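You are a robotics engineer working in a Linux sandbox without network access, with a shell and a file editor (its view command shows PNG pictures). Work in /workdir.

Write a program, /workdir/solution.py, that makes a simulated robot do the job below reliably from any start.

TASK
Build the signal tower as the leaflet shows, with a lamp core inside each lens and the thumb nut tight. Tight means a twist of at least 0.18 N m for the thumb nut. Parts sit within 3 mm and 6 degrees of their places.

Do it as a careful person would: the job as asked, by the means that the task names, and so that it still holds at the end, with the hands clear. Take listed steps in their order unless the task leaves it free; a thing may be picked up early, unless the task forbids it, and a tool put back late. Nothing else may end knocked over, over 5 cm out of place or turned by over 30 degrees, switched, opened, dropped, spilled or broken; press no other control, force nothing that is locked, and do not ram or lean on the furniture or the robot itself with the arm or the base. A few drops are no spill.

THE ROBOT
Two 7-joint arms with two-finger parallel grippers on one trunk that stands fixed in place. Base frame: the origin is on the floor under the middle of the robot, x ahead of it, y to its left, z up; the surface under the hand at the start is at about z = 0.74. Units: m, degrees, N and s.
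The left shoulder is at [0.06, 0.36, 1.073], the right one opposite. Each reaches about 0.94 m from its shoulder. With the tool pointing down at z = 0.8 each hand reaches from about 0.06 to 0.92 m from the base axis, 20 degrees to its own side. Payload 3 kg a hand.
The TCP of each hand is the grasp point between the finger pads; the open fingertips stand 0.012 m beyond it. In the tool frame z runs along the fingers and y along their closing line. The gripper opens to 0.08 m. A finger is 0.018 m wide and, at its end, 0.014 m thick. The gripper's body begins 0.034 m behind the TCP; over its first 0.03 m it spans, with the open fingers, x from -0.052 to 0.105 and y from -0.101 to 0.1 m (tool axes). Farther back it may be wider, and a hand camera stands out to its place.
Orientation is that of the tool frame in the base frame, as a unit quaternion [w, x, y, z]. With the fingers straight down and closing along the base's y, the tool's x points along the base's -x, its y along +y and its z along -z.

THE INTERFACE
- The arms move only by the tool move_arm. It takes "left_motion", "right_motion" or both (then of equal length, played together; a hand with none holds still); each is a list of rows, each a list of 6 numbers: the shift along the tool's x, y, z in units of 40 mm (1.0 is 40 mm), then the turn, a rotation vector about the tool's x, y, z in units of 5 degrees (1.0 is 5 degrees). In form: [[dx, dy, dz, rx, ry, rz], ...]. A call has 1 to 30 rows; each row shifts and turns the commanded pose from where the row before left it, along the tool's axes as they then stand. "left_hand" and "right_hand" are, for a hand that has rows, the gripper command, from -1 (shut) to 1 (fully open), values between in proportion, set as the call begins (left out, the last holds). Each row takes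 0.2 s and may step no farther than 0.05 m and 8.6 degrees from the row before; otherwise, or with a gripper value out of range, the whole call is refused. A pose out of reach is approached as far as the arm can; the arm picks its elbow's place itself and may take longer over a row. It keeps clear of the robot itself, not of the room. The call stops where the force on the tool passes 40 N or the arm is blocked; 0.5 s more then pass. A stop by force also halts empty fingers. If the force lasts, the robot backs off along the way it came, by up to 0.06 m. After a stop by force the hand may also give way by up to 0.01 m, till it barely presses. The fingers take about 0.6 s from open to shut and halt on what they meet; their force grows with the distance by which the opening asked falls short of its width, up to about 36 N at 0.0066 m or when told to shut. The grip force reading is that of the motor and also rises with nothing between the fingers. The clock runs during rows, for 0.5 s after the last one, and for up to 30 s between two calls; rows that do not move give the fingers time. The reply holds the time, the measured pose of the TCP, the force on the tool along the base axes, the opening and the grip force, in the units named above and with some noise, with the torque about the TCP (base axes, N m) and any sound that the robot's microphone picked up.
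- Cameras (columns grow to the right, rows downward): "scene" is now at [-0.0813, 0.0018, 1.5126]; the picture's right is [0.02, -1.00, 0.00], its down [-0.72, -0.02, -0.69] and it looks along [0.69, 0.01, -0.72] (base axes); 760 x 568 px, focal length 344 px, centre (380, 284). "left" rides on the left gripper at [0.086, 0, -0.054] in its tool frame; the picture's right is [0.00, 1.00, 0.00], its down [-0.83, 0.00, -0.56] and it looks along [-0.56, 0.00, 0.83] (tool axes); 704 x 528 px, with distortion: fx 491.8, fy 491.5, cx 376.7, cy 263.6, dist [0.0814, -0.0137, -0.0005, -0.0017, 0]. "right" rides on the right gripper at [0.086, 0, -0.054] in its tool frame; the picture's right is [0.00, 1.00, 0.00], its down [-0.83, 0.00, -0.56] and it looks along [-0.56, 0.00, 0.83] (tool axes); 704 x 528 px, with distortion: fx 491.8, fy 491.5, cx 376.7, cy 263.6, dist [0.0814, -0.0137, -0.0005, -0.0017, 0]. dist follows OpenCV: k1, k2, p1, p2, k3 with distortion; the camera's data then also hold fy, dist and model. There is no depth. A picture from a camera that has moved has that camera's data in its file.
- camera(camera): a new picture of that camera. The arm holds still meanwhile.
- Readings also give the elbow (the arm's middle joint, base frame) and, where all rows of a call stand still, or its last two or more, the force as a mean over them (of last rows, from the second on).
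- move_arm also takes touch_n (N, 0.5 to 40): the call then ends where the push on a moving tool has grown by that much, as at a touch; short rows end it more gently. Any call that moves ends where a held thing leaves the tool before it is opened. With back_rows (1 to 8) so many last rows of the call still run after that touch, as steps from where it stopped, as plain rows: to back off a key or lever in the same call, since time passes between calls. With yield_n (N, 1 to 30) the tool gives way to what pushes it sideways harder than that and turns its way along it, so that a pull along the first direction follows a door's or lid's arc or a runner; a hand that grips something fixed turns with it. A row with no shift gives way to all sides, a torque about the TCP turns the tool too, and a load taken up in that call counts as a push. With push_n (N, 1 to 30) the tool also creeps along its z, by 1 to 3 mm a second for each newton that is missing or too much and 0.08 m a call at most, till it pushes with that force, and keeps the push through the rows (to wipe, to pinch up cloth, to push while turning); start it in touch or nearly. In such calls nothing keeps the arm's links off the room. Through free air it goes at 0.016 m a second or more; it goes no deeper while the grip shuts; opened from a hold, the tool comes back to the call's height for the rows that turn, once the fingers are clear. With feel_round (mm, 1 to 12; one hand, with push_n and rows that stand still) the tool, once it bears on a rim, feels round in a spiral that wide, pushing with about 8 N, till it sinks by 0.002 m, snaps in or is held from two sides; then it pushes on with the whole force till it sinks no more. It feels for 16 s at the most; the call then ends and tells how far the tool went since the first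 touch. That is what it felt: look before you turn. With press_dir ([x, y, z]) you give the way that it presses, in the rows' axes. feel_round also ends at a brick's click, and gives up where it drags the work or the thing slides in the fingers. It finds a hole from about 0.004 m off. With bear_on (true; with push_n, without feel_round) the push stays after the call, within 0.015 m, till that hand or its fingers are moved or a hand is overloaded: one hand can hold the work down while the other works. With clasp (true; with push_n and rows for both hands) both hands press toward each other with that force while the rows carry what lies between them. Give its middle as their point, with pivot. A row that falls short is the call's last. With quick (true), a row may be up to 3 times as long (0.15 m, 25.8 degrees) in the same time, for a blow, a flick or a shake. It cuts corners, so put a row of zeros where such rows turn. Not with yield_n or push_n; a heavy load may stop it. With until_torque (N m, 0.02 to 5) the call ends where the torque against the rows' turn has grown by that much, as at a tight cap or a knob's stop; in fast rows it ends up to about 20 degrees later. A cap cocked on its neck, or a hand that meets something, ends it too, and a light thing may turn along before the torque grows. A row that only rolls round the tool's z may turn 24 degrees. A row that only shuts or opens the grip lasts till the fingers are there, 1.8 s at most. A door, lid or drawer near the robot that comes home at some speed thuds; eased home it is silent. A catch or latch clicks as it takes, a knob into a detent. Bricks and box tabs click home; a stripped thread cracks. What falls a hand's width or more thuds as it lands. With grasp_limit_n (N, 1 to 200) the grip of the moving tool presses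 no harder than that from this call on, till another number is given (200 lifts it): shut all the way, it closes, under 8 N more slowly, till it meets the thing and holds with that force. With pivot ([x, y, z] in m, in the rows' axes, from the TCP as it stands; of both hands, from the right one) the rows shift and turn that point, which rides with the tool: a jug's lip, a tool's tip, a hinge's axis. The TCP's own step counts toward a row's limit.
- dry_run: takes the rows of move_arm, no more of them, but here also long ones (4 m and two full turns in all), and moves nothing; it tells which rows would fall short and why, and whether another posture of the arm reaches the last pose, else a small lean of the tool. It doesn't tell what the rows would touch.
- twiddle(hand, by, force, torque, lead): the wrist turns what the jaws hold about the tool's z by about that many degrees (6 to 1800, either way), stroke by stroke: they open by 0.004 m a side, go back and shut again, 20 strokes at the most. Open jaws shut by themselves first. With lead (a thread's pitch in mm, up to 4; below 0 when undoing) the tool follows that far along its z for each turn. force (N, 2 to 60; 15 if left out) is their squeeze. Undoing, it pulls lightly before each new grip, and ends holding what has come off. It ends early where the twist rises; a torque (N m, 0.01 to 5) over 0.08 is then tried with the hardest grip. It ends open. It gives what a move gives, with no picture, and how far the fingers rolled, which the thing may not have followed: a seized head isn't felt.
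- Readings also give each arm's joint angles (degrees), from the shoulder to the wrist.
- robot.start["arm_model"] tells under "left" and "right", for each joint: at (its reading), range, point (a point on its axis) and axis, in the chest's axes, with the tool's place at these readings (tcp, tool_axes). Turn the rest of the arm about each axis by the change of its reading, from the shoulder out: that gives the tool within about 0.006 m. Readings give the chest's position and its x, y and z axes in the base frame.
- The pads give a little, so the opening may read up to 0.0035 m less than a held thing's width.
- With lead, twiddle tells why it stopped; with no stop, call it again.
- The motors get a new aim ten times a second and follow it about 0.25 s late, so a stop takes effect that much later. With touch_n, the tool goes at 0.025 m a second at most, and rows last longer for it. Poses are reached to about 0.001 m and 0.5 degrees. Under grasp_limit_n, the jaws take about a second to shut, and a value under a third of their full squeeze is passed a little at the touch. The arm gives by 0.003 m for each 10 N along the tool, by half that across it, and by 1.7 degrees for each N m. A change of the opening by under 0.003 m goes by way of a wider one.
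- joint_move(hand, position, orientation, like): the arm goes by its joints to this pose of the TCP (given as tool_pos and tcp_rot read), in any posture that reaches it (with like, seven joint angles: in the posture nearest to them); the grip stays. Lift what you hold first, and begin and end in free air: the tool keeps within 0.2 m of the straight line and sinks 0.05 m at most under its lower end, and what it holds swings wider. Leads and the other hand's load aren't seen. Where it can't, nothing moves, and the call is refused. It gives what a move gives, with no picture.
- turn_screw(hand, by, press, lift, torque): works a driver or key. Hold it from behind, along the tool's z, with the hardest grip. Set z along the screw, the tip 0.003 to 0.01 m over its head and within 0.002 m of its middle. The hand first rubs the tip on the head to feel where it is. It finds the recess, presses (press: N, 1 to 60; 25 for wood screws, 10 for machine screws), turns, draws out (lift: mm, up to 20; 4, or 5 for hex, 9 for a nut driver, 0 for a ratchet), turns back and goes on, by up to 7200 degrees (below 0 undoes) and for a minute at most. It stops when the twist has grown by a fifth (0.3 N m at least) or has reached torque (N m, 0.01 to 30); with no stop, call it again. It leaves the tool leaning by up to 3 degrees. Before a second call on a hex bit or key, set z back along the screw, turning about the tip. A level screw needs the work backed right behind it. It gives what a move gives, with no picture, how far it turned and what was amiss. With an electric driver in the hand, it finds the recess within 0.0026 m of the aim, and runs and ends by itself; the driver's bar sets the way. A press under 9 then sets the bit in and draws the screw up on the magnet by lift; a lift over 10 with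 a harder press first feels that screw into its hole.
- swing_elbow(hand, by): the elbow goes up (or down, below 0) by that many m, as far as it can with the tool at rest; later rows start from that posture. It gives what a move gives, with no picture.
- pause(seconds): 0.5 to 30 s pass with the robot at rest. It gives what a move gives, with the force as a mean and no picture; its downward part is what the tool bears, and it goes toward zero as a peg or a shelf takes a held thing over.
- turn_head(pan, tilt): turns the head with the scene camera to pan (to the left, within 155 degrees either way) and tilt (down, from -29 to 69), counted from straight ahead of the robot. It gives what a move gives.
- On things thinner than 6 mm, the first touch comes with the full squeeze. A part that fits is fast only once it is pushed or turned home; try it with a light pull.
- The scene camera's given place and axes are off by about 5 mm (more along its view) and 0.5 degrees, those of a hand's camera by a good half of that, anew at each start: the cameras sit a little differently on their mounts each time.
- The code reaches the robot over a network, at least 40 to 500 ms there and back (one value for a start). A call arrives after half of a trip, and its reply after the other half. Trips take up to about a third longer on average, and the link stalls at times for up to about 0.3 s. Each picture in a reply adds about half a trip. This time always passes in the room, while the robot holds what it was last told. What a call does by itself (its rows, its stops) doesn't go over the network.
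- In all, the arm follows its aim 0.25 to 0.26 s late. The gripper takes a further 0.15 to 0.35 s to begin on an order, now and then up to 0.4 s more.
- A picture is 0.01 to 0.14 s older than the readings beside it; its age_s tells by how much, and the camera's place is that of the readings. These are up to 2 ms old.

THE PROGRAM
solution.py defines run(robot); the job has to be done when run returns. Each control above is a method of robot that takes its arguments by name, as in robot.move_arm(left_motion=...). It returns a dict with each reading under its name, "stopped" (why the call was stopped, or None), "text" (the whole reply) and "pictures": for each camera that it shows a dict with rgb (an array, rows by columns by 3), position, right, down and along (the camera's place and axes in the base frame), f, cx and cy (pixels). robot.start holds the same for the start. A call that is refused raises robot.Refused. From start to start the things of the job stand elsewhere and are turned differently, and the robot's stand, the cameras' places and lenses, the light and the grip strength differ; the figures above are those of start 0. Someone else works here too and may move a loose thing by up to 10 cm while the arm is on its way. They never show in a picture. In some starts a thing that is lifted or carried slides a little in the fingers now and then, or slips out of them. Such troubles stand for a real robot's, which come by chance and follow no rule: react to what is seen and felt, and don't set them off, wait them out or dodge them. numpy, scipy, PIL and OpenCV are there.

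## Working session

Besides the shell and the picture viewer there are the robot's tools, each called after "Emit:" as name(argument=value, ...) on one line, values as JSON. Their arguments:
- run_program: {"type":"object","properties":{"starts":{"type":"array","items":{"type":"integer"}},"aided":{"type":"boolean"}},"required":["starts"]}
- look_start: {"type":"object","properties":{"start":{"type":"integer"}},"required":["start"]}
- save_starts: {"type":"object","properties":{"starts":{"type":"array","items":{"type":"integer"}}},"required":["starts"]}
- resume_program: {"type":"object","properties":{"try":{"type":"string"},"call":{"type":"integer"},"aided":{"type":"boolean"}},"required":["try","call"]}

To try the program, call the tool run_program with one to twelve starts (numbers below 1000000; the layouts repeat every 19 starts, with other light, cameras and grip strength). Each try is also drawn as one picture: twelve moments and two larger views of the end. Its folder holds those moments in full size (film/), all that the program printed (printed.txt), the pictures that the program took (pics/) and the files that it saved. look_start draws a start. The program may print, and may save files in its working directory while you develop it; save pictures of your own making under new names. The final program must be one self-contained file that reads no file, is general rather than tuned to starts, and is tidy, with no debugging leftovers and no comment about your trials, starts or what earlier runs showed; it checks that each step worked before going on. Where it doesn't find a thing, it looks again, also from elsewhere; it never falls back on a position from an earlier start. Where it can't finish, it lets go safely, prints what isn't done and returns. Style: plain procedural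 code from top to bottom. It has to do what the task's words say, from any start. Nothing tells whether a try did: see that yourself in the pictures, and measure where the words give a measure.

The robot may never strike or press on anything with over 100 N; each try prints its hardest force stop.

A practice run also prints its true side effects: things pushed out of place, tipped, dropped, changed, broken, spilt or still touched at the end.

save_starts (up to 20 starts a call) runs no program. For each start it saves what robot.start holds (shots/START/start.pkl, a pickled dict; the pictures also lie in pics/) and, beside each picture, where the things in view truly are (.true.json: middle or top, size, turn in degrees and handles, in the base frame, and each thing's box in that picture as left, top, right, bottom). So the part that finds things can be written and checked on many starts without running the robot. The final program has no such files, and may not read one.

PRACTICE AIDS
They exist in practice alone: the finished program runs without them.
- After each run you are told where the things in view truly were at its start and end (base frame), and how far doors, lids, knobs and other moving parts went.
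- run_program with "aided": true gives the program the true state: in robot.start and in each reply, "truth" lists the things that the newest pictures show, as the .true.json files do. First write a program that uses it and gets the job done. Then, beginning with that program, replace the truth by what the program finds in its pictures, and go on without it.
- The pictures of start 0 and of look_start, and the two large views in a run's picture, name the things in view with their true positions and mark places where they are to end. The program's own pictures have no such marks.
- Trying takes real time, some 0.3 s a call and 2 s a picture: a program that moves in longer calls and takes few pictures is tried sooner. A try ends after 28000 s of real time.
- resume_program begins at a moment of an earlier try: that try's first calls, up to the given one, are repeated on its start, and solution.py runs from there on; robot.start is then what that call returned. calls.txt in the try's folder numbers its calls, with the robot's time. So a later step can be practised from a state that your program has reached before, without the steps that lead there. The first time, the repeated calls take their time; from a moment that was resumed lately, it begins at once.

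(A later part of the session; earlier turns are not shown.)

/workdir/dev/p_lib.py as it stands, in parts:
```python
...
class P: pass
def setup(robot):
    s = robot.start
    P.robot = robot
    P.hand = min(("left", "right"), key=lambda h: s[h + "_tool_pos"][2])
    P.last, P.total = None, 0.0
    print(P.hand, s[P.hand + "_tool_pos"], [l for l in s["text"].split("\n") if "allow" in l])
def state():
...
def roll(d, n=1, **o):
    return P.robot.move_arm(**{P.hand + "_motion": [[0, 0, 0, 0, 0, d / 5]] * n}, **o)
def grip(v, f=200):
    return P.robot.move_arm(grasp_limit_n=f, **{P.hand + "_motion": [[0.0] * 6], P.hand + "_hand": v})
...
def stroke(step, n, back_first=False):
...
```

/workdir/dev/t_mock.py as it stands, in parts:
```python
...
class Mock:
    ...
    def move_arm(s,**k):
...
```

```bash
cd /workdir; grep "^@@" runs/012_start14/printed.txt | cut -c1-220; grep "^@@" runs/014_start14/printed.txt | cut -c1-160; grep -h "refused" runs/027_start14/printed.txt | head -1
cat > dev/p_D.py <<'EOF'
def run(robot):
    setup(robot)
    state()
    roll(-22, 7)
    out = []
    for k in range(36):
        grip(-1)
        mode = k % 3
        r = roll(24, 12) if mode != 2 else roll(9.6, 30)
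        grip(0.08)
        roll(-24, 12)
        a, z = state()
        out.append("%s%d/c%d%s" % ("ffm"[mode], a, P.cover, "" if z == 924 else "z%d" % z))
        heard = [l for l in r["text"].split("\n") if "sound" in l or "heard" in l]
        if r["stopped"] or heard: out.append(str((r["stopped"], heard)))
    print(" ".join(out))
    print(r["left_tool_pos"], r["left_contact_force"])
    stroke(3, 20)
EOF
cat dev/p_lib.py dev/p_D.py > solution.py
```

```text
@@ start hd=-167.7 gap=38.9 grip=0.1 T=0.01 live=[-123.0] yaw=(-123.0, 0.925) 
@@ tw hd=29.2 gap=39.4 grip=0.0 T=-0.01 live=[115.0] yaw=(115.0, 0.924) it turns too hard, or the strokes slip, at about 0.22 N m
@@ tw again hd=38.8 gap=39.2 grip=0.1 T=0.03 live=[114.0] yaw=(114.0, 0.924) 
@@ tw again hd=-21.2 gap=39.2 grip=0.1 T=0.03 live=[113.0] yaw=(113.0, 0.924) 
@@ gripped hd=95.1 gap=24.9 grip=19.8 T=0.02 live=[113.0] yaw=(113.0, 0.924) 
@@ undo 0.10 hd=98.1 gap=25.1 grip=20.3 T=0.14 live=[113.0] yaw=(113.0, 0.924) stopped in row 4 (left hand): the torque grew by the amount asked; the commanded pose is n
@@ undo 0.14 hd=98.3 gap=25.1 grip=20.3 T=0.17 live=[114.0] yaw=(114.0, 0.924) stopped in row 2 (left hand): the torque grew by the amount asked; the commanded pose is n
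@@ undo 0.18 hd=99.0 gap=25.0 grip=20.3 T=0.12 live=[114.0] yaw=(114.0, 0.924) stopped in row 2 (left hand): the torque grew by the amount asked; the commanded pose is n
@@ undo 0.22 hd=110.8 gap=24.8 grip=19.7 T=-0.06 live=[125.0] yaw=(125.0, 0.924) 
@@ undo 0.26 hd=122.6 gap=24.8 grip=20.2 T=-0.06 live=[137.0] yaw=(137.0, 0.924) 
@@ undo 0.30 hd=134.7 gap=24.5 grip=19.7 T=0.00 live=[149.0] yaw=(149.0, 0.924) 
@@ do 0.10 hd=134.0 gap=24.7 grip=20.3 T=-0.06 live=[149.0] yaw=(149.0, 0.924) stopped in row 2 (left hand): the torque grew by the amount asked; the commanded pose is n
@@ do 0.14 hd=132.9 gap=24.8 grip=20.4 T=-0.08 live=[148.0] yaw=(148.0, 0.924) stopped in row 2 (left hand): the torque grew by the amount asked; the commanded pose is n
@@ do 0.18 hd=130.3 gap=24.6 grip=20.7 T=-0.05 live=[145.0] yaw=(145.0, 0.924) stopped in row 3 (left hand): the torque grew by the amount asked; the commanded pose is n
@@ do 0.22 hd=106.4 gap=24.7 grip=20.5 T=-0.12 live=[122.0] yaw=(122.0, 0.924) stopped in row 14 (left hand): the torque grew by the amount asked; the commanded pose is 
@@ do 0.26 hd=89.4 gap=24.6 grip=20.3 T=-0.09 live=[105.0] yaw=(105.0, 0.924) stopped in row 11 (left hand): the torque grew by the amount asked; the commanded pose is 
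@@ do 0.30 hd=49.8 gap=24.9 grip=20.0 T=0.11 live=[97.0] yaw=(97.0, 0.924) 
@@ start hd=-167.7 gap=38.9 grip=0.1 T=0.01 yaw=[-123.0] 
@@ on 2.0 hd=102.2 gap=25.2 grip=20.1 T=0.12 yaw=[147.0] 
@@    back hd=-167.0 gap=39.8 grip=0.1 T=-0.01 yaw=[147.0] 
@@ on 0.6 hd=117.3 gap=24.9 grip=20.1 T=0.08 yaw=[101.0] 
@@    back hd=-167.3 gap=39.9 grip=0.2 T=0.02 yaw=[101.0] 
@@ on 1.0 hd=112.2 gap=24.8 grip=20.2 T=0.06 yaw=[96.0] 
@@    back hd=-167.6 gap=40.2 grip=0.1 T=-0.03 yaw=[96.0] 
@@ on 1.0 hd=112.0 gap=25.0 grip=20.7 T=-0.01 yaw=[94.0] 
@@    back hd=-167.3 gap=39.8 grip=0.0 T=-0.04 yaw=[94.0] 
@@ on 2.0 hd=102.2 gap=25.1 grip=20.2 T=0.16 yaw=[92.0] 
@@    back hd=-167.5 gap=40.0 grip=0.1 T=0.01 yaw=[92.0] 
@@ on 2.0 hd=102.6 gap=24.8 grip=19.4 T=0.19 yaw=[90.0] 
@@    back hd=-167.4 gap=40.2 grip=0.1 T=-0.05 yaw=[90.0] 
@@ on 4.5 hd=102.0 gap=25.2 grip=19.7 T=-0.04 yaw=[78.0] 
@@    back hd=-167.5 gap=40.6 grip=0.1 T=-0.02 yaw=[79.0] 
@@ on 4.5 hd=102.3 gap=25.6 grip=20.3 T=0.05 yaw=[77.0] 
@@    back hd=-167.5 gap=40.6 grip=0.1 T=-0.01 yaw=[77.0] 
@@ refused row 1 steps farther than a row can; nothing moved
```

Emit:
resume_program(try="028_start3007", call=446, aided=true)

```text
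start 3007: the program ran to its end; ended at 1534 s after 225 calls; force stops 0; side effects: none; picture: runs/040_start3007/film.png
truly, at the start (base frame, m): lamp core middle [0.611, -0.039, 0.752], turned -33.0 degrees; green lens middle [0.69, -0.055, 0.755], turned -58.0 degrees; divider disc middle [0.524, -0.178, 0.747], turned 27.0 degrees; lamp core middle [0.729, 0.046, 0.752], turned -65.0 degrees; orange lens middle [0.521, 0.232, 0.755], turned -13.0 degrees; divider disc middle [0.522, 0.065, 0.747], turned 61.0 degrees; lamp core middle [0.709, 0.184, 0.752], turned -116.0 degrees; red lens middle [0.612, -0.262, 0.755], turned -39.0 degrees; buzzer middle [0.638, -0.146, 0.752], turned -88.0 degrees; top cover middle [0.874, 0.285, 0.747], turned -106.0 degrees; thumb nut middle [0.68, 0.117, 0.748], turned 69.0 degrees; leaflet middle [0.869, 0.025, 0.883], turned -90.0 degrees
truly, at the end (base frame, m): green lens middle [0.648, 0.025, 0.79], turned -38.0 degrees; divider disc middle [0.648, 0.025, 0.846], turned 37.0 degrees; orange lens middle [0.648, 0.025, 0.828], turned 127.0 degrees; divider disc middle [0.648, 0.025, 0.809], turned 40.0 degrees; red lens middle [0.647, 0.025, 0.865], turned 112.0 degrees; buzzer middle [0.648, 0.025, 0.89], turned -98.0 degrees; top cover middle [0.647, 0.026, 0.909], turned 96.0 degrees; thumb nut middle [0.648, 0.025, 0.924], turned -47.0 degrees; leaflet middle [0.87, 0.023, 0.883], turned -90.0 degrees; grey t-shirt middle [0.515, -0.592, 0.75]; black plug middle [0.683, 0.417, 0.747], turned -90.0 degrees
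left [0.6475, 0.0238, 0.9393] ["left joints allow a turn about the tool's z of: [160.0, -200.0]"]
{'name': 'thumb nut', 'centre': [0.648, 0.025, 0.924], 'size': [0.026, 0.026, 0.016], 'yaw': -16.0, 'tilt': 0, 'foot_top_z': [0.916, 0.932]}
f2/c114 f2/c113 m4/c112 f4/c112 f5/c112 m7/c111 f8/c110 f8/c110 m10/c109 f10/c109 f11/c108 m13/c107 f13/c107 f14/c106 m15/c106 f16/c105 f17/c105 m18/c104 f19/c104 f19/c103 m20/c103 f21/c102 f22/c102 m23/c101 f23/c101 f24/c101 m25/c100 f25/c100 f26/c99 m27/c99 f27/c98 f27/c98 m28/c98 f29/c97 f29/c97 m30/c97
[0.6492, 0.0234, 0.9394] [1.3, 0.3, -0.3]
g22 c96 30/4:0.17 30/4:0.09 30/4:0.08 30/4:0.04 30/4:-0.05 30/4:0.09 30/4:0.19 30/4:0.17 31/4:0.18 31/4:0.13 31/4:0.16 31/4:0.13 31/4:0.08 31/4:0.08 31/4:-0.05 31/4:0.09 31/4:0.14 31/4:0.17 31/4:0.18 31/4:0.19
```

```bash
cd /workdir; cp /tmp/sol_028_final.py solution.py
```

```text
(no output)
```

```bash
cd /workdir; awk '{d=$2-p; p=$2; if (NR>225) printf "%s:%s%.1f ", $1, substr($4,1,1), d}' runs/028_start3010/calls.txt; echo
cat > dev/p_E.py <<'EOF'
def torque(n=4):
    return np.mean([P.robot.pause(seconds=0.5)[P.hand + "_torque"][2] for _ in range(n)])
def lasting(sign=1):
    g = grip(-1)[P.hand + "_grasp_force"]
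    low = False
    for k in range(24):
        t = sign * roll(sign * 2.5)[P.hand + "_torque"][2]
        low = low or t < 0.003 * g
        if (low and t > 0.0065 * g) or (k >= 12 and not low): break
    out = [t, sign * torque(2)]
    for w in (1, 3):
        P.robot.pause(seconds=w); out.append(sign * torque())
    grip(0.08)
    roll(-sign * 2.5 * (k + 1) / 3, 3)
    a, z = state()
    print("angle %d z %d cover %d grip %.0f steps %d low %s twist" % (a, z, P.cover, g, k, low), np.round(out, 2))
def run(robot):
    setup(robot)
    state()
    print([(t["name"][:6], t["centre"][2]) for t in P.truth])
    if not any(t["name"] == "top cover" and abs(t["centre"][2] - 0.909) < 0.002 for t in P.truth): return
    lasting()
    for rounds in (2, 4, 8):
        roll(-22, 5)
        out = []
        for k in range(rounds):
            grip(-1)
            r = roll(8, 30)
            grip(0.08)
            roll(-24, 10)
            out.append(state()[0])
            heard = [l for l in r["text"].split("\n") if "sound" in l or "heard" in l]
            if r["stopped"] or heard: out.append(str((r["stopped"], heard)))
        roll(22, 5)
        print(out)
        lasting()
EOF
cat dev/p_lib.py dev/p_E.py > solution.py
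```

```text
226:m1.5 227:m1.0 228:t67.8 229:c0.0 230:m4.7 231:t68.1 232:c0.1 233:m4.9 234:m1.0 235:t39.3 236:c0.0 237:m1.8 238:m1.2 239:m0.7 240:m0.8 241:m0.8 242:m0.8 243:m0.7 244:m0.8 245:m0.8 246:m0.7 247:m0.8 248:m0.8 249:m0.7 250:m0.8 251:m0.8 252:m0.7 253:m0.8 254:m1.2 255:m1.0 256:c0.0 257:m3.9 258:m1.0 259:m1.1 260:m0.8 261:m0.8 262:m0.8 263:m0.7 264:m0.8 265:m0.8 266:m2.0 267:c0.1 268:m1.8 269:m1.1 270:m1.0 271:c0.1 272:m0.9 273:m0.9 274:m3.5 
```

Emit:
resume_program(try="028_start3010", call=269, aided=true)

```text
start 3010: the program ran to its end; ended at 452 s after 1 calls; force stops 0; side effects: none; picture: runs/041_start3010/film.png
truly, at the start (base frame, m): lamp core middle [0.493, 0.081, 0.752], turned 43.0 degrees; green lens middle [0.568, 0.144, 0.755], turned -165.0 degrees; divider disc middle [0.64, -0.098, 0.747], turned -109.0 degrees; lamp core middle [0.672, 0.315, 0.752], turned 142.0 degrees; orange lens middle [0.766, 0.494, 0.755], turned -52.0 degrees; divider disc middle [0.58, 0.362, 0.747], turned -64.0 degrees; lamp core middle [0.719, 0.245, 0.752], turned 160.0 degrees; red lens middle [0.648, 0.045, 0.755], turned 57.0 degrees; buzzer middle [0.557, -0.073, 0.752], turned -145.0 degrees; top cover middle [0.596, 0.257, 0.747], turned 44.0 degrees; thumb nut middle [0.678, -0.025, 0.748], turned -34.0 degrees; black lead middle [0.571, 0.594, 0.743]; black plug middle [0.683, 0.567, 0.747], turned -90.0 degrees; black plug middle [0.683, 0.621, 0.747], turned -90.0 degrees; white plug middle [0.683, 0.675, 0.747], turned -90.0 degrees; white lead middle [0.571, 0.702, 0.743]
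truly, at the end (base frame, m): green lens middle [0.647, 0.175, 0.79], turned -46.0 degrees; divider disc middle [0.648, 0.175, 0.809], turned -91.0 degrees; lamp core middle [0.648, 0.175, 0.828], turned 142.0 degrees; orange lens middle [0.765, 0.494, 0.755], turned -52.0 degrees; divider disc middle [0.58, 0.362, 0.747], turned -64.0 degrees; lamp core middle [0.648, 0.174, 0.851], turned 97.0 degrees; red lens middle [0.648, 0.045, 0.755], turned 57.0 degrees; buzzer middle [0.557, -0.073, 0.752], turned -145.0 degrees; top cover middle [0.596, 0.257, 0.747], turned 44.0 degrees; thumb nut middle [0.678, -0.025, 0.748], turned -34.0 degrees; leaflet middle [0.859, 0.136, 0.883], turned -90.0 degrees; grey t-shirt middle [0.515, -0.442, 0.75]
left [0.6445, 0.169, 0.9789] ["left joints allow a turn about the tool's z of: [330.0, 0.0]"]
{'name': 'thumb nut', 'centre': [0.678, -0.025, 0.748], 'size': [0.026, 0.026, 0.016], 'yaw': -34.0, 'tilt': 0, 'foot_top_z': [0.74, 0.756]}
[('lamp c', 0.79), ('green ', 0.79), ('divide', 0.809), ('lamp c', 0.828), ('orange', 0.755), ('divide', 0.747), ('lamp c', 0.851), ('red le', 0.755), ('buzzer', 0.752), ('top co', 0.747), ('thumb ', 0.748), ('leafle', 0.883), ('grey t', 0.75)]
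```

```bash
cd /workdir; cp /tmp/sol_028_final.py solution.py
```

```text
(no output)
```

```bash
cd /workdir; cat > dev/p_F.py <<'EOF'
def move(row, **o):
    return P.robot.move_arm(**{P.hand + "_motion": [[row[0] / 40, row[1] / 40, row[2] / 40, row[3] / 5, row[4] / 5, row[5] / 5], [0.0] * 6]}, **o)
def scan(label, before=(0,) * 6, after=(0,) * 6, n=13):
    before, after = np.array(before, float), np.array(after, float)
    if before.any(): move(before)
    g = grip(-1)
    if after.any(): move(after)
    T, F, G = [], [], []
    for k in range(n):
        r = roll(3)
        T.append(r[P.hand + "_torque"][2]); F.append(r[P.hand + "_contact_force"]); G.append((r[P.hand + "_finger_gap"] * 1000, r[P.hand + "_grasp_force"]))
        if r["stopped"]: print(r["stopped"]); break
    grip(0.08)
    roll(-3 * (k + 1) / 2, 2)
    if after.any(): move(-after)
    if before.any(): move(-before)
    print(label, "a", state()[0], "mean %.2f" % np.mean(T[-10:]), " ".join("%d" % (100 * t) for t in T), "F", np.round(np.mean(F, 0)), "gap,grip", np.round(np.mean(G, 0), 1), r[P.hand + "_tool_pos"], r[P.hand + "_torque"][:2])
def run(robot):
    setup(robot)
    state()
    scan("deeper2", (0, 0, 2, 0, 0, 0))
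    scan("deeper4", (0, 0, 4, 0, 0, 0))
    scan("higher4", (0, 0, -4, 0, 0, 0))
    scan("higher8", (0, 0, -8, 0, 0, 0))
    scan("x5", (5, 0, 0, 0, 0, 0))
    scan("x8", (8, 0, 0, 0, 0, 0))
    scan("pushy", after=(0, 3.5, 0, 0, 0, 0))
    scan("tiltx", (0, 0, 0, 5, 0, 0))
    scan("tilty", (0, 0, 0, 0, 8, 0))
    other = "right" if P.hand == "left" else "left"
    r = robot.move_arm(grasp_limit_n=200, **{other + "_motion": [[0.0] * 6] * 5, other + "_hand": -1})
    print("other", r[other + "_grasp_force"])
EOF
cat dev/p_lib.py dev/p_F.py > solution.py
```

```text
(no output)
```

Emit:
resume_program(try="028_start3007", call=446, aided=true)

```text
start 3007: the program ran to its end; ended at 1268 s after 173 calls; force stops 0; side effects: none; picture: runs/042_start3007/film.png
truly, at the start (base frame, m): lamp core middle [0.611, -0.039, 0.752], turned -33.0 degrees; green lens middle [0.69, -0.055, 0.755], turned -58.0 degrees; divider disc middle [0.524, -0.178, 0.747], turned 27.0 degrees; lamp core middle [0.729, 0.046, 0.752], turned -65.0 degrees; orange lens middle [0.521, 0.232, 0.755], turned -13.0 degrees; divider disc middle [0.522, 0.065, 0.747], turned 61.0 degrees; lamp core middle [0.709, 0.184, 0.752], turned -116.0 degrees; red lens middle [0.612, -0.262, 0.755], turned -39.0 degrees; buzzer middle [0.638, -0.146, 0.752], turned -88.0 degrees; top cover middle [0.874, 0.285, 0.747], turned -106.0 degrees; thumb nut middle [0.68, 0.117, 0.748], turned 69.0 degrees; leaflet middle [0.869, 0.025, 0.883], turned -90.0 degrees
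truly, at the end (base frame, m): green lens middle [0.648, 0.025, 0.79], turned -38.0 degrees; divider disc middle [0.648, 0.025, 0.846], turned 43.0 degrees; orange lens middle [0.648, 0.025, 0.828], turned 130.0 degrees; divider disc middle [0.648, 0.025, 0.809], turned 40.0 degrees; red lens middle [0.648, 0.025, 0.865], turned 120.0 degrees; buzzer middle [0.648, 0.025, 0.89], turned -87.0 degrees; top cover middle [0.647, 0.026, 0.909], turned 107.0 degrees; thumb nut middle [0.648, 0.025, 0.924], turned -26.0 degrees; leaflet middle [0.87, 0.023, 0.883], turned -90.0 degrees; grey t-shirt middle [0.515, -0.592, 0.75]; black plug middle [0.683, 0.417, 0.747], turned -90.0 degrees
left [0.6475, 0.0238, 0.9393] ["left joints allow a turn about the tool's z of: [160.0, -200.0]"]
{'name': 'thumb nut', 'centre': [0.648, 0.025, 0.924], 'size': [0.026, 0.026, 0.016], 'yaw': -16.0, 'tilt': 0, 'foot_top_z': [0.916, 0.932]}
deeper2 a 2.0 mean 0.13 4 7 6 -4 13 26 20 14 19 15 8 9 9 F [-3.  0. -0.] gap,grip [25.2 22.2] [0.6486, 0.0255, 0.9373] [0.0, 0.0]
deeper4 a 3.0 mean 0.13 14 11 3 2 4 12 22 21 19 16 14 8 10 F [-4.  2.  1.] gap,grip [25.3 21.9] [0.6478, 0.0248, 0.9355] [-0.04, -0.04]
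higher4 a 3.0 mean 0.01 1 -3 -7 -6 -6 1 12 9 6 3 -1 -4 -5 F [-3.  2.  0.] gap,grip [24.7 22.1] [0.6479, 0.0249, 0.9431] [0.05, 0.05]
higher8 a 3.0 mean 0.00 1 -2 1 0 1 3 1 -1 0 -1 -1 -2 3 F [-0. -0. -0.] gap,grip [ 0.  17.2] [0.6484, 0.0242, 0.9479] [0.03, -0.01]
x5 a 5.0 mean 0.13 14 9 2 4 -1 13 12 19 14 18 19 15 13 F [-0. -1.  1.] gap,grip [24.9 22. ] [0.6518, 0.0278, 0.9392] [-0.09, -0.15]
x8 a 6.0 mean 0.17 10 5 7 4 1 11 15 20 20 24 26 24 28 F [ 6. -2.  0.] gap,grip [24.6 22.1] [0.6565, 0.0311, 0.9392] [0.04, -0.12]
pushy a 7.0 mean 0.13 12 16 13 12 9 5 11 18 23 15 20 8 7 F [-16.   5.   2.] gap,grip [25.1 22. ] [0.6493, 0.0256, 0.9384] [-0.05, 0.01]
tiltx a 9.0 mean 0.11 17 2 12 9 5 -2 6 12 16 18 15 16 10 F [-1.  1.  1.] gap,grip [25.1 22. ] [0.6482, 0.0242, 0.9401] [-0.04, -0.05]
tilty a 10.0 mean 0.11 13 19 16 8 7 -1 2 20 20 14 13 16 13 F [-4.  1.  1.] gap,grip [24.9 22.1] [0.6492, 0.0248, 0.9393] [-0.06, -0.09]
other 17.0
```

```bash
cd /workdir; cp /tmp/sol_028_final.py solution.py; ls runs/042_start3007/pics | head -4
```

```text
498_left.json
498_left.png
517_left.json
517_left.png
```

```bash
cd /workdir; cat dev/lib.py; sed -n '/^def make_view/,/^def project/p;/^def fit_shape/,/^def best_fit/p;/^def freedom_of/,/^def [a-z]*(/p' src/20_vision.py | head -120; ls runs/038_start3007/pics/*.png | wc -l;  ls runs/038_start3007/pics/*.png | xargs -n1 basename | tr '\n' ' ' | sed 's/_left.png//g'
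```

```text
import os; os.environ['OPENBLAS_NUM_THREADS']='1'; os.environ['OMP_NUM_THREADS']='1'
import glob, json, pickle, time, sys, os
_src=''.join(open(f).read() for f in sorted(glob.glob('/workdir/src/[0-9]*.py')))
exec(compile(_src,'/workdir/dev/_all.py','exec')); open('/workdir/dev/_all.py','w').write(_src)
def trace(job,w,d): pass
cv2.setNumThreads(1); np.set_printoptions(precision=4,suppress=True,linewidth=170)
def loadpic(path):
    c=json.load(open(path[:-4]+'.json')); c['rgb']=cv2.imread(path)[:,:,::-1].copy(); return c
def loadview(path,mount=np.zeros(6)): return make_view(loadpic(path),np.array(mount,float))
def draw(view,items,crop=None,scale=1,size=None):
    """items: (name,pose)"""
    im=np.clip(view['rgb'],0,255); im=(255*(im/255)**0.75).astype(np.uint8)
    x0=y0=0
    if crop is not None:
        uv=project(view,items[0][1][0]+items[0][1][1][:,2]*0.012); r=int(crop*492/np.linalg.norm(items[0][1][0]-view['at']))
        x0,y0=int(uv[0])-r,int(uv[1])-r
        im=cv2.warpAffine(im,np.float32([[1,0,-x0],[0,1,-y0]]),(2*r,2*r)); scale=size/(2*r)
    im=cv2.resize(im,None,fx=scale,fy=scale,interpolation=cv2.INTER_CUBIC) if size is None else cv2.resize(im,(size,size),interpolation=cv2.INTER_CUBIC)
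    for name,pose in items:
        for pr in match_shape(view,SHAPES[name],pose,2.5):
            uv=project(view,pose[0]+pr['points']@pose[1].T); e=misfit(view,pose,pr)
            for p,d,w in zip(uv,e,pr['weight']):
                q=((p-[x0,y0]+0.5)*scale-0.5)
                cv2.circle(im,(int(q[0]*16),int(q[1]*16)),14,(255,255,0) if abs(d)<1.2 and w>0.3 else (255,0,255),-1,cv2.LINE_AA,4)
    return im[::-1,::-1,::-1].copy()
def sheet(ims,cols,path='/tmp/a.png'):
    ims=list(ims)
    while len(ims)%cols: ims.append(ims[0]*0)
    cv2.imwrite(path,np.vstack([np.hstack(ims[i:i+cols]) for i in range(0,len(ims),cols)]))
def caption(im,t):
    for i,l in enumerate(str(t).split('\n')): cv2.putText(im,l,(3,12+13*i),0,0.4,(0,255,255),1)
    return im
def plan_map(job,scale=900):
    c=obstacles(job); c=c[np.argsort(c[:,2])]; im=np.full((int(0.8*scale),int(1.4*scale),3),255,np.uint8)
    px=lambda p:(int((job['tower'][1]+0.7-p[1])*scale),int((job['tower'][0]+0.45-p[0])*scale))
    for p in job['spots']: cv2.circle(im,px(p),2,(200,200,200),-1)
    lut=cv2.applyColorMap(np.arange(256,dtype=np.uint8)[None],cv2.COLORMAP_TURBO)[0]
    for p in c: cv2.circle(im,px(p),max(1,scale//250),lut[int(np.clip((p[2]-0.74)/0.3,0,1)*255)].tolist(),-1)
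    return im
def pics_at(r,tag):
    """pictures belonging to trace lines with this tag: (step name, time, file)"""
    calls=[l.split() for l in open(f'runs/{r}/calls.txt') if l.split() and l.split()[0].isdigit()]
    cams=[float(w[1]) for w in calls if w[3]=='camera']
    files=sorted(f for f in glob.glob(f'runs/{r}/pics/*.png') if '/000_' not in f)
    assert len(files)==len(cams),(len(files),len(cams))
    out=[]; step=None
    for l in open(f'runs/{r}/printed.txt'):
        if l.startswith('====='): step=l.strip().split(' ',3)[3]
        if tag in l and 'WIDE' not in l:
            t=float(l.split()[0]); out.append((step,t,files[int(np.searchsorted(cams,t-0.01))]))
    return out
def loadjob(path):
    job=pickle.load(open(path,'rb'))
    for p in job['loose']:
        for k,v in dict(tilt=0,heading=0.0,known=True).items(): p.setdefault(k,v)
    job.setdefault('leaflet home',job['leaflet']); job['leaflet home']=job['leaflet home'] or job['leaflet']
    return job
def blame(t):
    if not isinstance(t,Trouble): raise t
def files_between(r,t0,t1):
    calls=[l.split() for l in open(f'runs/{r}/calls.txt') if l.split() and l.split()[0].isdigit()]
    cams=[float(w[1]) for w in calls if w[3]=='camera']
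    files=sorted(f for f in glob.glob(f'runs/{r}/pics/*.png') if '/000_' not in f)
    return [f for f,t in zip(files,cams) if t0<=t<=t1]
def make_view(picture, mount):
    rgb = picture["rgb"].astype(np.float32)
    blue = (rgb[..., 2] > 1.15 * rgb[..., 0]) & (rgb[..., 2] > 1.04 * rgb[..., 1]) & (rgb[..., 2] > 60)
    if blue.mean() > 0.03:
        rgb *= (TABLE_BLUE / np.median(rgb[blue], axis=0)).astype(np.float32)
    at = np.array(picture["position"], float)
    axes = Rotation.from_matrix(np.array([picture["right"], picture["down"], picture["along"]]).T).as_matrix()
    tool = axes @ CAMERA_AXES.T
    view = {"rgb": rgb, "masks": colour_masks(rgb), "given": (at, axes), "tool": (at - tool @ CAMERA_AT, tool),
            "focal": np.array([picture["f"], picture.get("fy", picture["f"])]),
            "centre": np.array([picture["cx"], picture["cy"]]), "dist": picture.get("dist", np.zeros(5))}
    return remount(view, mount)


def project(view, points):
def fit_shape(views, shape, pose, freedom, reach):
    """Fits a part's pose (middle of its underside, axes) to the views, starting within reach (m).

    Each row of freedom is one way in which the pose may change (shift, turn in radians), as long
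    as it is likely to. Returns the pose and a score from 0 to 1 for how well it then agrees."""
    values = np.zeros(len(freedom))
    pixels = reach * views[0]["focal"][0] / np.linalg.norm(pose[0] - views[0]["at"])
    for window in np.geomspace(max(pixels, 3.0), 1.5, 3 if pixels < 6 else 5):
        now = shifted(pose, values @ freedom)
        found = [(view, pairs) for view in views for pairs in match_shape(view, shape, now, window)]
        weights = np.concatenate([pairs["weight"] for _, pairs in found])

        def errors_at(x):
            trial = shifted(pose, x @ freedom)
            return np.concatenate([misfit(view, trial, pairs) for view, pairs in found])
        values = solve(errors_at, weights, values, max(0.5, window / 4))
    now = shifted(pose, values @ freedom)
    scores = [[agreement(view, now, pairs) for pairs in match_shape(view, shape, now, 2.5)] for view in views]
    return now, float(np.mean([np.average(shares, weights=[0.65, 0.25, 0.1][:len(shares)]) for shares in scores]))


def best_fit(views, shape, starts, freedom):
def freedom_of(flat, height, tilt=0.0):
    """The freedom to shift sideways, to rise and to tip."""
    return np.diag([flat, flat, height, np.radians(tilt), np.radians(tilt), 0.0])[:5 if tilt else 3]


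# ---------------------------------------------------------------- finding parts on the table

def flat_grid(low, high, step, height):
    x, y = np.meshgrid(np.arange(low[0], high[0], step), np.arange(low[1], high[1], step), indexing="ij")
    return np.stack([x, y, np.full_like(x, height)], axis=-1)


def ring_kernel(inner, outer):
    steps = np.arange(-np.ceil(outer), np.ceil(outer) + 1)
    distance = np.hypot(*np.meshgrid(steps, steps))
    kernel = np.clip(outer + 0.5 - distance, 0, 1) * np.clip(distance - inner + 0.5, 0, 1)
    return (kernel / kernel.sum()).astype(np.float32)


def colour_share(view, name, points):
    """The share of the points that the view shows in this part's colour."""
    return float(sample(view["masks"][SHAPES[name]["colour"]], project(view, points)[None]).mean())


def colour_contrast(view, name, pose):
    """How much of the part's top has its colour, and how much of the band round its outline has."""
    shape = SHAPES[name]
    inner, outer, height = shape["face"]
    face = np.concatenate([circle(radius, height, 24) for radius in np.linspace(inner, outer, 4)[1:3]])
    band, _ = outline_points(view, [(radius + 4, level) for radius, level in shape["outline"]], pose)
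    return [colour_share(view, name, pose[0] + points @ pose[1].T) for points in (face, band)]


def detect(view, name, table_z, low, high):
122
317 320 322 325 327 329 332 335 337 339 341 343 345 347 349 351 353 355 357 360 363 365 367 369 371 373 375 377 379 382 384 386 389 392 394 396 398 400 402 404 406 408 410 412 414 417 420 422 424 426 428 430 433 435 437 439 441 443 446 449 451 453 455 457 459 461 463 465 467 469 471 473 475 477 479 481 483 485 488 491 494 496 498 500 502 504 506 508 510 512 514 516 518 520 522 524 526 528 530 532 535 538 540 543 545 547 549 551 553 555 557 559 561 563 565 567 569 571 573 575 577 580 
```

```bash
cd /workdir && md5sum solution.py /tmp/sol_028_final.py runs/028_start3007/solution.py && wc -l solution.py && ls src dev && ls runs | tail -20
```

```text
3bc5aa8f419180c78d2f517338ffceac  solution.py
3bc5aa8f419180c78d2f517338ffceac  /tmp/sol_028_final.py
3bc5aa8f419180c78d2f517338ffceac  runs/028_start3007/solution.py
1741 solution.py
dev:
_all.py
base.py
build.sh
cal6.npy
cal6_left.npy
cal6_right.npy
cam.py
examined.py
fit0.py
kin.py
layouts.pkl
lib.py
log.sh
mos.py
mount0L.npy
nutlog.sh
p_A.py
p_B.py
p_C.py
p_D.py
p_E.py
p_F.py
p_lib.py
p_undo.py
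r_collect.py
resume.py
sol_028_final.py.bak
stats.py
t_cal.py
t_cal2.py
t_cal3.py
t_detect.py
t_dim.py
t_lying.py
t_lying2.py
t_mock.py
t_moved.py
t_plan.py
t_random.py
t_right.py
t_survey.py
t_why.py
trace.py
truegeo.py
verdict.sh
x_faults.py
x_nut.py
x_nut2.py
x_topple.py

src:
10_head.py
20_vision.py
30_arm.py
35_plan.py
40_survey.py
50_work.py
90_run.py
028_start3007
028_start3008
028_start3009
028_start3010
028_start3011
028_start3012
029_start3007
030_start3007
031_start3007
032_start3002
033_start3004
034_start3009
035_start3002
036_start3007
037_start3002
038_start3007
039_start3002
040_start3007
041_start3010
042_start3007
```

```bash
cd /workdir && cat src/50_work.py
```

```text
# ---------------------------------------------------------------- taking a part and putting it down

def height_of(job, hand):
    return tool_pose(job, hand)[0][2]


def close_on(job, hand, name, place, roll=0, by_ends=False):
    """Grips the part between the fingers, and notes how it lies in the hand if it stands upright.

    Rolled fingers may or may not tip the part their way, so it is taken to be tipped by half as much."""
    gap = set_grip(job, hand, 0)
    if not -0.004 < gap - size_of(name)[int(by_ends)] < (0.007 if roll else 0.002):
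        raise Trouble("the %s is not properly between the fingers" % name)
    at, axes = tool_pose(job, hand)
    pose = axes.T @ (place - at) * [1, 0, 1], tool_axes(0, lean_of(axes), roll / 2).T
    job["held"] = {"name": name, "hand": hand, "pose": pose, "gap": gap}


def last_look(job, hand, part, name):
    """How far a loose part is from where it was noted; None if it proves to be the other kind of disc."""
    view, start = look(job, hand), resting_pose(part)
    fits = {kind: fit_shape([view], SHAPES[kind], start, freedom_of(0.005, 0.0007), 0.007)
            for kind in (DISCS if name in DISCS and not part["tilt"] else [name])}
    kind = max(fits, key=lambda kind: fits[kind][1])
    (seen, _), score = fits[kind]
    trace(job, "last look", {"moved": (seen - start[0]) / MM, "scores": [round(f[1], 2) for f in fits.values()]})  #D
    if score < (0.45 if part["tilt"] else 0.6):
        raise Trouble("the %s is no longer where it was" % name)
    if kind != name:
        part.update(new_part(kind, part["place"], score))
        return None
    return (seen - start[0] + reading_offset(job, hand, view)) * [1, 1, 0]


def pick(job, plan):
    """Takes a last look at a loose part and grips it. Returns False if it is not of the kind planned for."""
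    hand, part, name, (place, axes) = plan["hand"], plan["part"], plan["name"], plan["pose"]
    part["known"] = False
    job["failed"].append((hand, place, axes))
    travel(job, hand, place + 0.045 * UP, axes, opening_for(name, plan["aside"]), 0.045, gently=plan["cost"] > 150)
    shift = last_look(job, hand, part, name)
    if shift is not None:
        settle(job, hand, place + shift + 0.04 * UP, axes, 0.003, 1)
        if not follow(job, hand, [(place + shift + 0.002 * UP, axes)], touch_n=5) or "leant" in job["now"]["text"]:
            raise Trouble("the arm met something beside the %s" % name)
        settle(job, hand, place + shift, axes, 0.5 * MM if name == "thumb nut" else 1.2 * MM, 3)
        close_on(job, hand, name, part["place"] + shift, plan["roll"], plan.get("by ends", False))
        job["loose"] = [other for other in job["loose"] if other is not part]
    job["failed"].pop()
    return shift is not None


def close_shape(name):
    """A part's shape in the hand or on the rod, where other pale things may adjoin it."""
    shape = SHAPES[name]
    return {**shape, "colour": None} if shape["colour"] in ("white", "grey") else shape


def measure_held(job, view, may_tip=True):
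    """Measures anew how the part lies in the hand, where it may have slid; returns whether that worked."""
    held, (at, axes) = job["held"], view["tool"]
    shape = {**close_shape(held["name"]), "bore": [(22.3, 0)] * held["name"].endswith("lens")}
    start = at + axes @ held["pose"][0], axes @ held["pose"][1]
    up, across = start[1][:, 2], axes[:, 1]
    ways = np.zeros((4, 6))
    ways[:3, :3] = np.cross(across, up), across, up
    ways[3] = np.concatenate([np.cross(across, start[0] - at), across]) * may_tip
    pose, score = fit_shape([view], shape, start, ways * np.array([[2], [1], [1], [25]]) * MM, 0.003)
    trace(job, "in hand", {"score": score, "shift": axes.T @ (pose[0] - start[0]) / MM, "tilt": np.degrees(Rotation.from_matrix(pose[1] @ start[1].T).as_rotvec() @ across)})  #D
    if score < 0.7:
        guesses = [shifted(start, np.array([ahead * MM, 0, rise * MM, np.radians(tilt)]) @ ways)
                   for ahead, rise, tilt in [(0, 0, 0), (0, -4, 0), (0, -8, 0), (4, 0, 0), (-4, 0, 0), (4, -4, 0),
                                             (-4, -4, 0), (0, 0, 12), (0, 0, -12), (0, -4, 15), (0, -4, -15)]]
        slid = best_fit([view], shape, guesses, ways * np.array([[4], [1], [4], [150]]) * MM)
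        if slid[1] > score + 0.12:
            pose, score = slid
        trace(job, "in hand wide", {"score": score, "shift": axes.T @ (pose[0] - start[0]) / MM, "tilt": np.degrees(Rotation.from_matrix(pose[1] @ start[1].T).as_rotvec() @ across)})  #D
    if score > 0.45:
        held["pose"] = axes.T @ (pose[0] - at), axes.T @ pose[1]
    return score > 0.45


def holding_pose(job, heading, place):
    """The tool's pose, at this heading, that holds the part upright with its underside at a place."""
    offset, held = job["held"]["pose"]
    axes = tool_axes(heading, lean_of(held.T), np.degrees(np.arctan2(-held[1, 2], -held[2, 2])))
    return place - axes @ offset, axes


def set_down(job, place, axes, above):
    """Lowers the held part from a height above a pose until it touches, and leaves it."""
    name, hand = job["held"]["name"], job["held"]["hand"]
    travel(job, hand, place + above * UP, axes, deeper=above)
    follow(job, hand, [(place, axes)], touch_n=3)
    set_grip(job, hand, opening_for(name))
    shift_by(job, hand, 0.045 * UP)


def put_down(job, heading, spot):
    """Stands the held part on a free spot of the table."""
    name = job["held"]["name"]
    set_down(job, *holding_pose(job, heading, spot - 0.003 * UP), 0.033)
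    job["loose"].append(new_part(name, spot))


def turn_over(job, plan):
    """Sets a fallen part down in its new attitude and looks how it has come to rest."""
    set_down(job, *plan["release"], 0.045)
    if not examine(job, np.append(plan["release"][0][:2], job["table"]), [plan["name"]]):
        raise Trouble("the %s has rolled away" % plan["name"])


def slide_leaflet(job, shift):
    """Pushes the leaflet along the table by its edge and looks where it has got to."""
    push = leaflet_push(job, shift)
    if push is None:
        raise Trouble("no hand can slide the leaflet")
    hand, first, last = push
    place, axes = job["leaflet"][0]
    clear_hands(job)
    travel(job, hand, *first, opening=0.0, gently=True)
    follow(job, hand, [last], touch_n=8)
    job["leaflet"] = [(place + shift * axes[:, 1], axes)]
    shift_by(job, hand, -0.015 * np.sign(shift) * axes[:, 1])
    look_around(job)


def leaflet_offset(job):
    """How far the leaflet has to slide to its left to be back in its place."""
    return sum((home - place) @ axes[:, 1] for (place, axes), (home, _) in zip(job["leaflet"], job["leaflet home"]))


def restore_leaflet(job):
    for _ in range(3):
        if abs(leaflet_offset(job)) > 0.02:
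            slide_leaflet(job, leaflet_offset(job))
    if abs(leaflet_offset(job)) > 0.02:
        raise Trouble("the leaflet is not back in its place")


def fetch(job, name):
    """Takes a part of this kind into a hand that can bring it to the rod; returns the heading to use there."""
    for _ in range(12):
        sure, doubtful = candidates(job, name)
        plan = (plan_righting(job) or plan_ahead(job) or plan_for(job, sure, name)
                or plan_unblocking(job, name) or plan_for(job, doubtful, name))
        if plan is None:
            break
        trace(job, "plan " + name, {**plan, "at": plan["part"]["place"], "pose": 0, "release": "release" in plan and lean_of(plan["release"][1])})  #D
        if "slide" in plan:
            slide_leaflet(job, plan["slide"])
        elif pick(job, plan):
            if "release" in plan:
                turn_over(job, plan)
            elif "spot" in plan:
                put_down(job, plan["goal heading"], plan["spot"])
            else:
                return plan["goal heading"]
    raise Trouble("no %s was found where a hand can take it" % name)


# ---------------------------------------------------------------- work at the rod

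def sight_rod(job, hand, view, hiding=()):
    """The rod's foot as this view shows it."""
    foot, stack = job["foot"][hand], ([(25.5, 36), (25.5, job["stack"] / MM)], upright(job["foot"][hand]))
    spread, values = np.array([0.5, 0.5, 0.3]) * MM, np.zeros(3)
    for reach in 4, 2:
        found = match_tower(view, foot + values * spread, reach, hiding=[stack, *hiding])
        values = solve(lambda x: np.concatenate([misfit(view, upright(foot + x * spread), pairs) for pairs in found]),
                       0.3 * np.concatenate([pairs["weight"] for pairs in found]), values, 0.6)
    trace(job, "rod", {"shift": values * spread / MM, "points": [int((p["weight"] > 0.3).sum()) for p in found], "agree": [round(float(agreement(view, upright(foot + values * spread), p)), 2) for p in found]})  #D
    return foot + values * spread


def line_up(job, heading, clear, deeper=0.0):
    """Holds the part over the rod and measures both; returns the rod's foot in the terms of the readings."""
    held = job["held"]
    hand = held["hand"]
    travel(job, hand, *holding_pose(job, heading, job["foot"][hand] + (ROD_TOP + clear) * UP), deeper=deeper)
    view = look(job, hand)
    if not measure_held(job, view):
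        raise Trouble("the %s lies oddly in the hand" % held["name"])
    at, axes = view["tool"]
    body = SHAPES[held["name"]]["outline"], (at + axes @ held["pose"][0], axes @ held["pose"][1])
    hiding = [] if held["name"].endswith("lens") else [body]
    return sight_rod(job, hand, view, hiding) + reading_offset(job, hand, view)


def underside(job):
    """The height of the held part's underside over the table."""
    at, axes = tool_pose(job, job["held"]["hand"])
    return (at + axes @ job["held"]["pose"][0])[2] - job["table"]


def thread_part(job, heading, seat):
    """Slips the held part over the rod, takes it down as far as the hand can go and lets it slide home."""
    name, hand = job["held"]["name"], job["held"]["hand"]
    for nudge in (0, 0), (0, 0), (1.3, 0), (-1.3, 0), (0, 1.3), (0, -1.3):
        foot = line_up(job, heading, 0.032) + turn("z", heading) @ np.append(nudge, 0) * MM
        place, axes = holding_pose(job, heading, foot + (ROD_TOP + 0.003) * UP)
        settle(job, hand, place, axes, 0.6 * MM, 4)
        lowest = max(foot[2] + ROD_TOP - 0.029, holding_pose(job, heading, foot + (seat - 0.002) * UP)[0][2])
        follow(job, hand, [(np.append(place[:2], lowest), axes)], touch_n=6)
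        trace(job, "threaded", {"under tip": (ROD_TOP - underside(job)) / MM})  #D
        if underside(job) < ROD_TOP - (0.004 if name == "thumb nut" else 0.016):
            set_grip(job, hand, opening_for(name))
            return
    raise Trouble("the %s would not go over the rod" % name)


def seat_lens(job, heading, seat):
    """Lowers the held lens round the rod and its lamp core until it stands.

    The tool never leans less than LENS_LEAN, as the camera would meet the rod. Close over the seat
    the lens's lower edge is dark on dark, so its tilt is measured only on the way there."""
    held = job["held"]
    name, hand, back = held["name"], held["hand"], -0.005 * turn("z", heading)[:, 0]
    foot = line_up(job, heading, 0.022, ROD_TOP + 0.022 - seat)
    axes = tool_axes(heading, max(LENS_LEAN, lean_of(held["pose"][1].T)))
    place = foot + back - axes @ held["pose"][0]
    settle(job, hand, place + (ROD_TOP + 0.005) * UP, axes, 0.0015, 2)
    if not follow(job, hand, [(place + (seat + 0.008) * UP, axes)], touch_n=5):
        raise Trouble("the %s met something on its way down" % name)
    view = look(job, hand)
    measure_held(job, view, may_tip=False)
    place = sight_rod(job, hand, view) + reading_offset(job, hand, view) - axes @ held["pose"][0]
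    settle(job, hand, place + (seat + 0.006) * UP, axes, touch_n=6)
    follow(job, hand, [(place + (seat - 0.004) * UP, axes)], touch_n=3)
    trace(job, "lens down", {"over seat": (underside(job) - seat) / MM})  #D
    set_grip(job, hand, opening_for(name))
    shift_by(job, hand, 1.6 * back)


def fit_on_rod(views, name, home):
    """The pose of a part that was put on the rod, looked for at its home first, and the fit's score."""
    lens, shape = name.endswith("lens"), close_shape(name)
    freedom = freedom_of(0.003, 0.001, 2) if lens else freedom_of(0.0005, 0.003, 2)
    best = fit_shape(views, shape, upright(home), freedom, 0.003)
    if best[1] > 0.7:
        return best
    if lens:
        freedom, shifts = freedom_of(0.004, 0.002, 6), np.concatenate([circle(4, 1, 6), circle(9, 1, 12)])
        starts = [shifted(upright(home), np.append(shift, np.cross(UP, shift) * tilt))
                  for shift, tilt in product(shifts, (10, 30))]
    else:
        starts = [upright(home + rise * UP) for rise in np.arange(0.004, TABLE_Z + ROD_TOP - home[2] + 0.004, 0.004)]
    amiss = fit_shape(views, shape, best_fit(views, shape, starts, freedom)[0], freedom, 0.003)
    return amiss if amiss[1] > best[1] + 0.08 else best


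def is_home(pose, score, home):
    tilt = np.degrees(np.arccos(min(1.0, pose[1][2, 2])))
    off = pose[0] - home
    trace(None, "seat", {"score": score, "off": off / MM, "tilt": tilt})  #D
    return score > 0.55 and np.linalg.norm(off[:2]) < 0.002 and abs(off[2]) < 0.0025 and tilt < 4


def glance(job, hand, name, seat):
    """Whether the part that this hand has just let go is seen at its home."""
    shift_by(job, hand, UP * max(0.0, job["table"] + seat + size_of(name)[1] + 0.03 - height_of(job, hand)))
    view = look(job, hand)
    home = sight_rod(job, hand, view, [(SHAPES[name]["outline"], upright(job["foot"][hand] + seat * UP))]) + seat * UP
    return is_home(*fit_on_rod([view], name, home), home)


def inspect(job, name, seat):
    """Looks at the tower from two sides; returns whether the part is on it and whether it is at its home."""
    hand = nearer_hand(job, job["tower"])
    home, (width, height) = job["foot"][hand] + seat * UP, size_of(name)
    views = side_views(job, hand, home + height * UP, [safe_level(job)])
    pose, score = fit_on_rod(views, name, home)
    shares = [colour_share(view, name, body_points(home, width, height)) for view in views]
    trace(job, "inspected", {"shares": np.array(shares)})  #D
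    return score > 0.55 or (name.endswith("lens") and min(shares) > 0.2), is_home(pose, score, home)


def hand_for_tower(job, name, seat, lean):
    """The hand and the heading that best get at a part on the tower."""
    cloud = obstacles(job, tower=False)
    grip = min((best_grip(job, hand, name, job["tower"] + seat * UP, lean, cloud) for hand in HANDS), key=cost_of)
    if grip is None:
        raise Trouble("no hand can get at the %s" % name)
    return grip["hand"], grip["heading"]


def retake_lens(job, name, seat):
    """Grips a lens that lies amiss on the tower; returns the heading."""
    hand, heading = hand_for_tower(job, name, seat, LENS_LEAN)
    home, back = job["foot"][hand] + seat * UP, -0.005 * turn("z", heading)[:, 0]
    travel(job, hand, *grip_pose(name, home + back + 0.035 * UP, heading, LENS_LEAN), 0.08, 0.035, gently=True)
    view = look(job, hand)
    place = fit_on_rod([view], name, home)[0][0] + reading_offset(job, hand, view)
    path = [grip_pose(name, place + shift, heading, LENS_LEAN) for shift in (back + 0.02 * UP, back, 0.0)]
    follow(job, hand, path, touch_n=5)
    close_on(job, hand, name, place)
    return heading


def face_nut(job, hand, seat):
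    """Looks at the nut on the rod and centres the open fingers on it; returns how far it has yet to go down."""
    view, home = look(job, hand), job["foot"][hand] + seat * UP
    pose, score = fit_on_rod([view], "thumb nut", home)
    trace(job, "nut", {"score": score, "off": (pose[0] - home) / MM})  #D
    if score < 0.5:
        raise Trouble("the thumb nut is not on the rod")
    above = max(0.0, pose[0][2] - home[2])
    place = home + UP * (above + size_of("thumb nut")[1]) + reading_offset(job, hand, view)
    joints = np.array(job["now"][hand + "_joint angles"])
    _, axes, _, lines = forward(job, hand, joints)
    low, high = job["arm_model"][hand]["range"][6]
    unwind = max(0.0, 150 - (joints[6] - low if lines[6][2] > 0 else high - joints[6]))
    heading = np.degrees(np.arctan2(axes[1, 0], axes[0, 0]))
    follow(job, hand, [(place, tool_axes(heading + unwind * share, 0)) for share in (0.5, 1)])
    settle(job, hand, place, tool_axes(heading + unwind, 0), 0.001, 2)
    return above


def roll_tool(job, hand, degrees, rows=1):
    """Turns the tool about its own axis by so much a row; returns the twist that it then bears."""
    reply = command(job, "move_arm", **{hand + "_motion": [[0, 0, 0, 0, 0, degrees / 5]] * rows})
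    return reply[hand + "_torque"][2]


def wring_nut(job, hand):
    """Turns the nut on with the hardest grip; returns the greatest twist that it bore.

    Where small steps do not bring the twist to NUT_TORQUE, as with a weak grip, a brisk stroke follows:
    slipping fingers pass on more twist when they move fast."""
    set_grip(job, hand, 0, 200)
    twists, most = [roll_tool(job, hand, 3)], 0.0
    while len(twists) < 15 and most < NUT_TORQUE:
        twists.append(roll_tool(job, hand, 3))
        most = max(most, np.mean(twists[-2:]))
    if most < NUT_TORQUE:
        roll_tool(job, hand, 22, 3)
    trace(job, "wrung", {"twists": np.array(twists)})  #D
    set_grip(job, hand, opening_for("thumb nut"))
    return most


def tighten_nut(job, hand, seat):
    """Turns the nut that stands on the rod's end down until it is tight on the cover.

    A grip that reaches TIGHT but not NUT_TORQUE makes up for it with more strokes, each of which gains a little."""
    above, stiff, firm = face_nut(job, hand, seat), False, 0
    for _ in range(20):
        if above > 0.0006 and not stiff:
            by = min(1800, 360 * above / MM)
            stiff = command(job, "twiddle", hand=hand, by=by, force=15, torque=TIGHT, lead=1)["stopped"]
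            above = face_nut(job, hand, seat)
            continue
        twist = wring_nut(job, hand)
        above, stiff = face_nut(job, hand, seat), twist > 0.1
        firm += twist > TIGHT or firm > 0
        if twist > TIGHT and above > 0.0015:
            command(job, "twiddle", hand=hand, by=-360, force=40, lead=-1)
            above, stiff, firm = face_nut(job, hand, seat), False, 0
        elif twist > NUT_TORQUE or firm == 7:
            return
    if not firm:
        raise Trouble("the thumb nut did not get tight")
```

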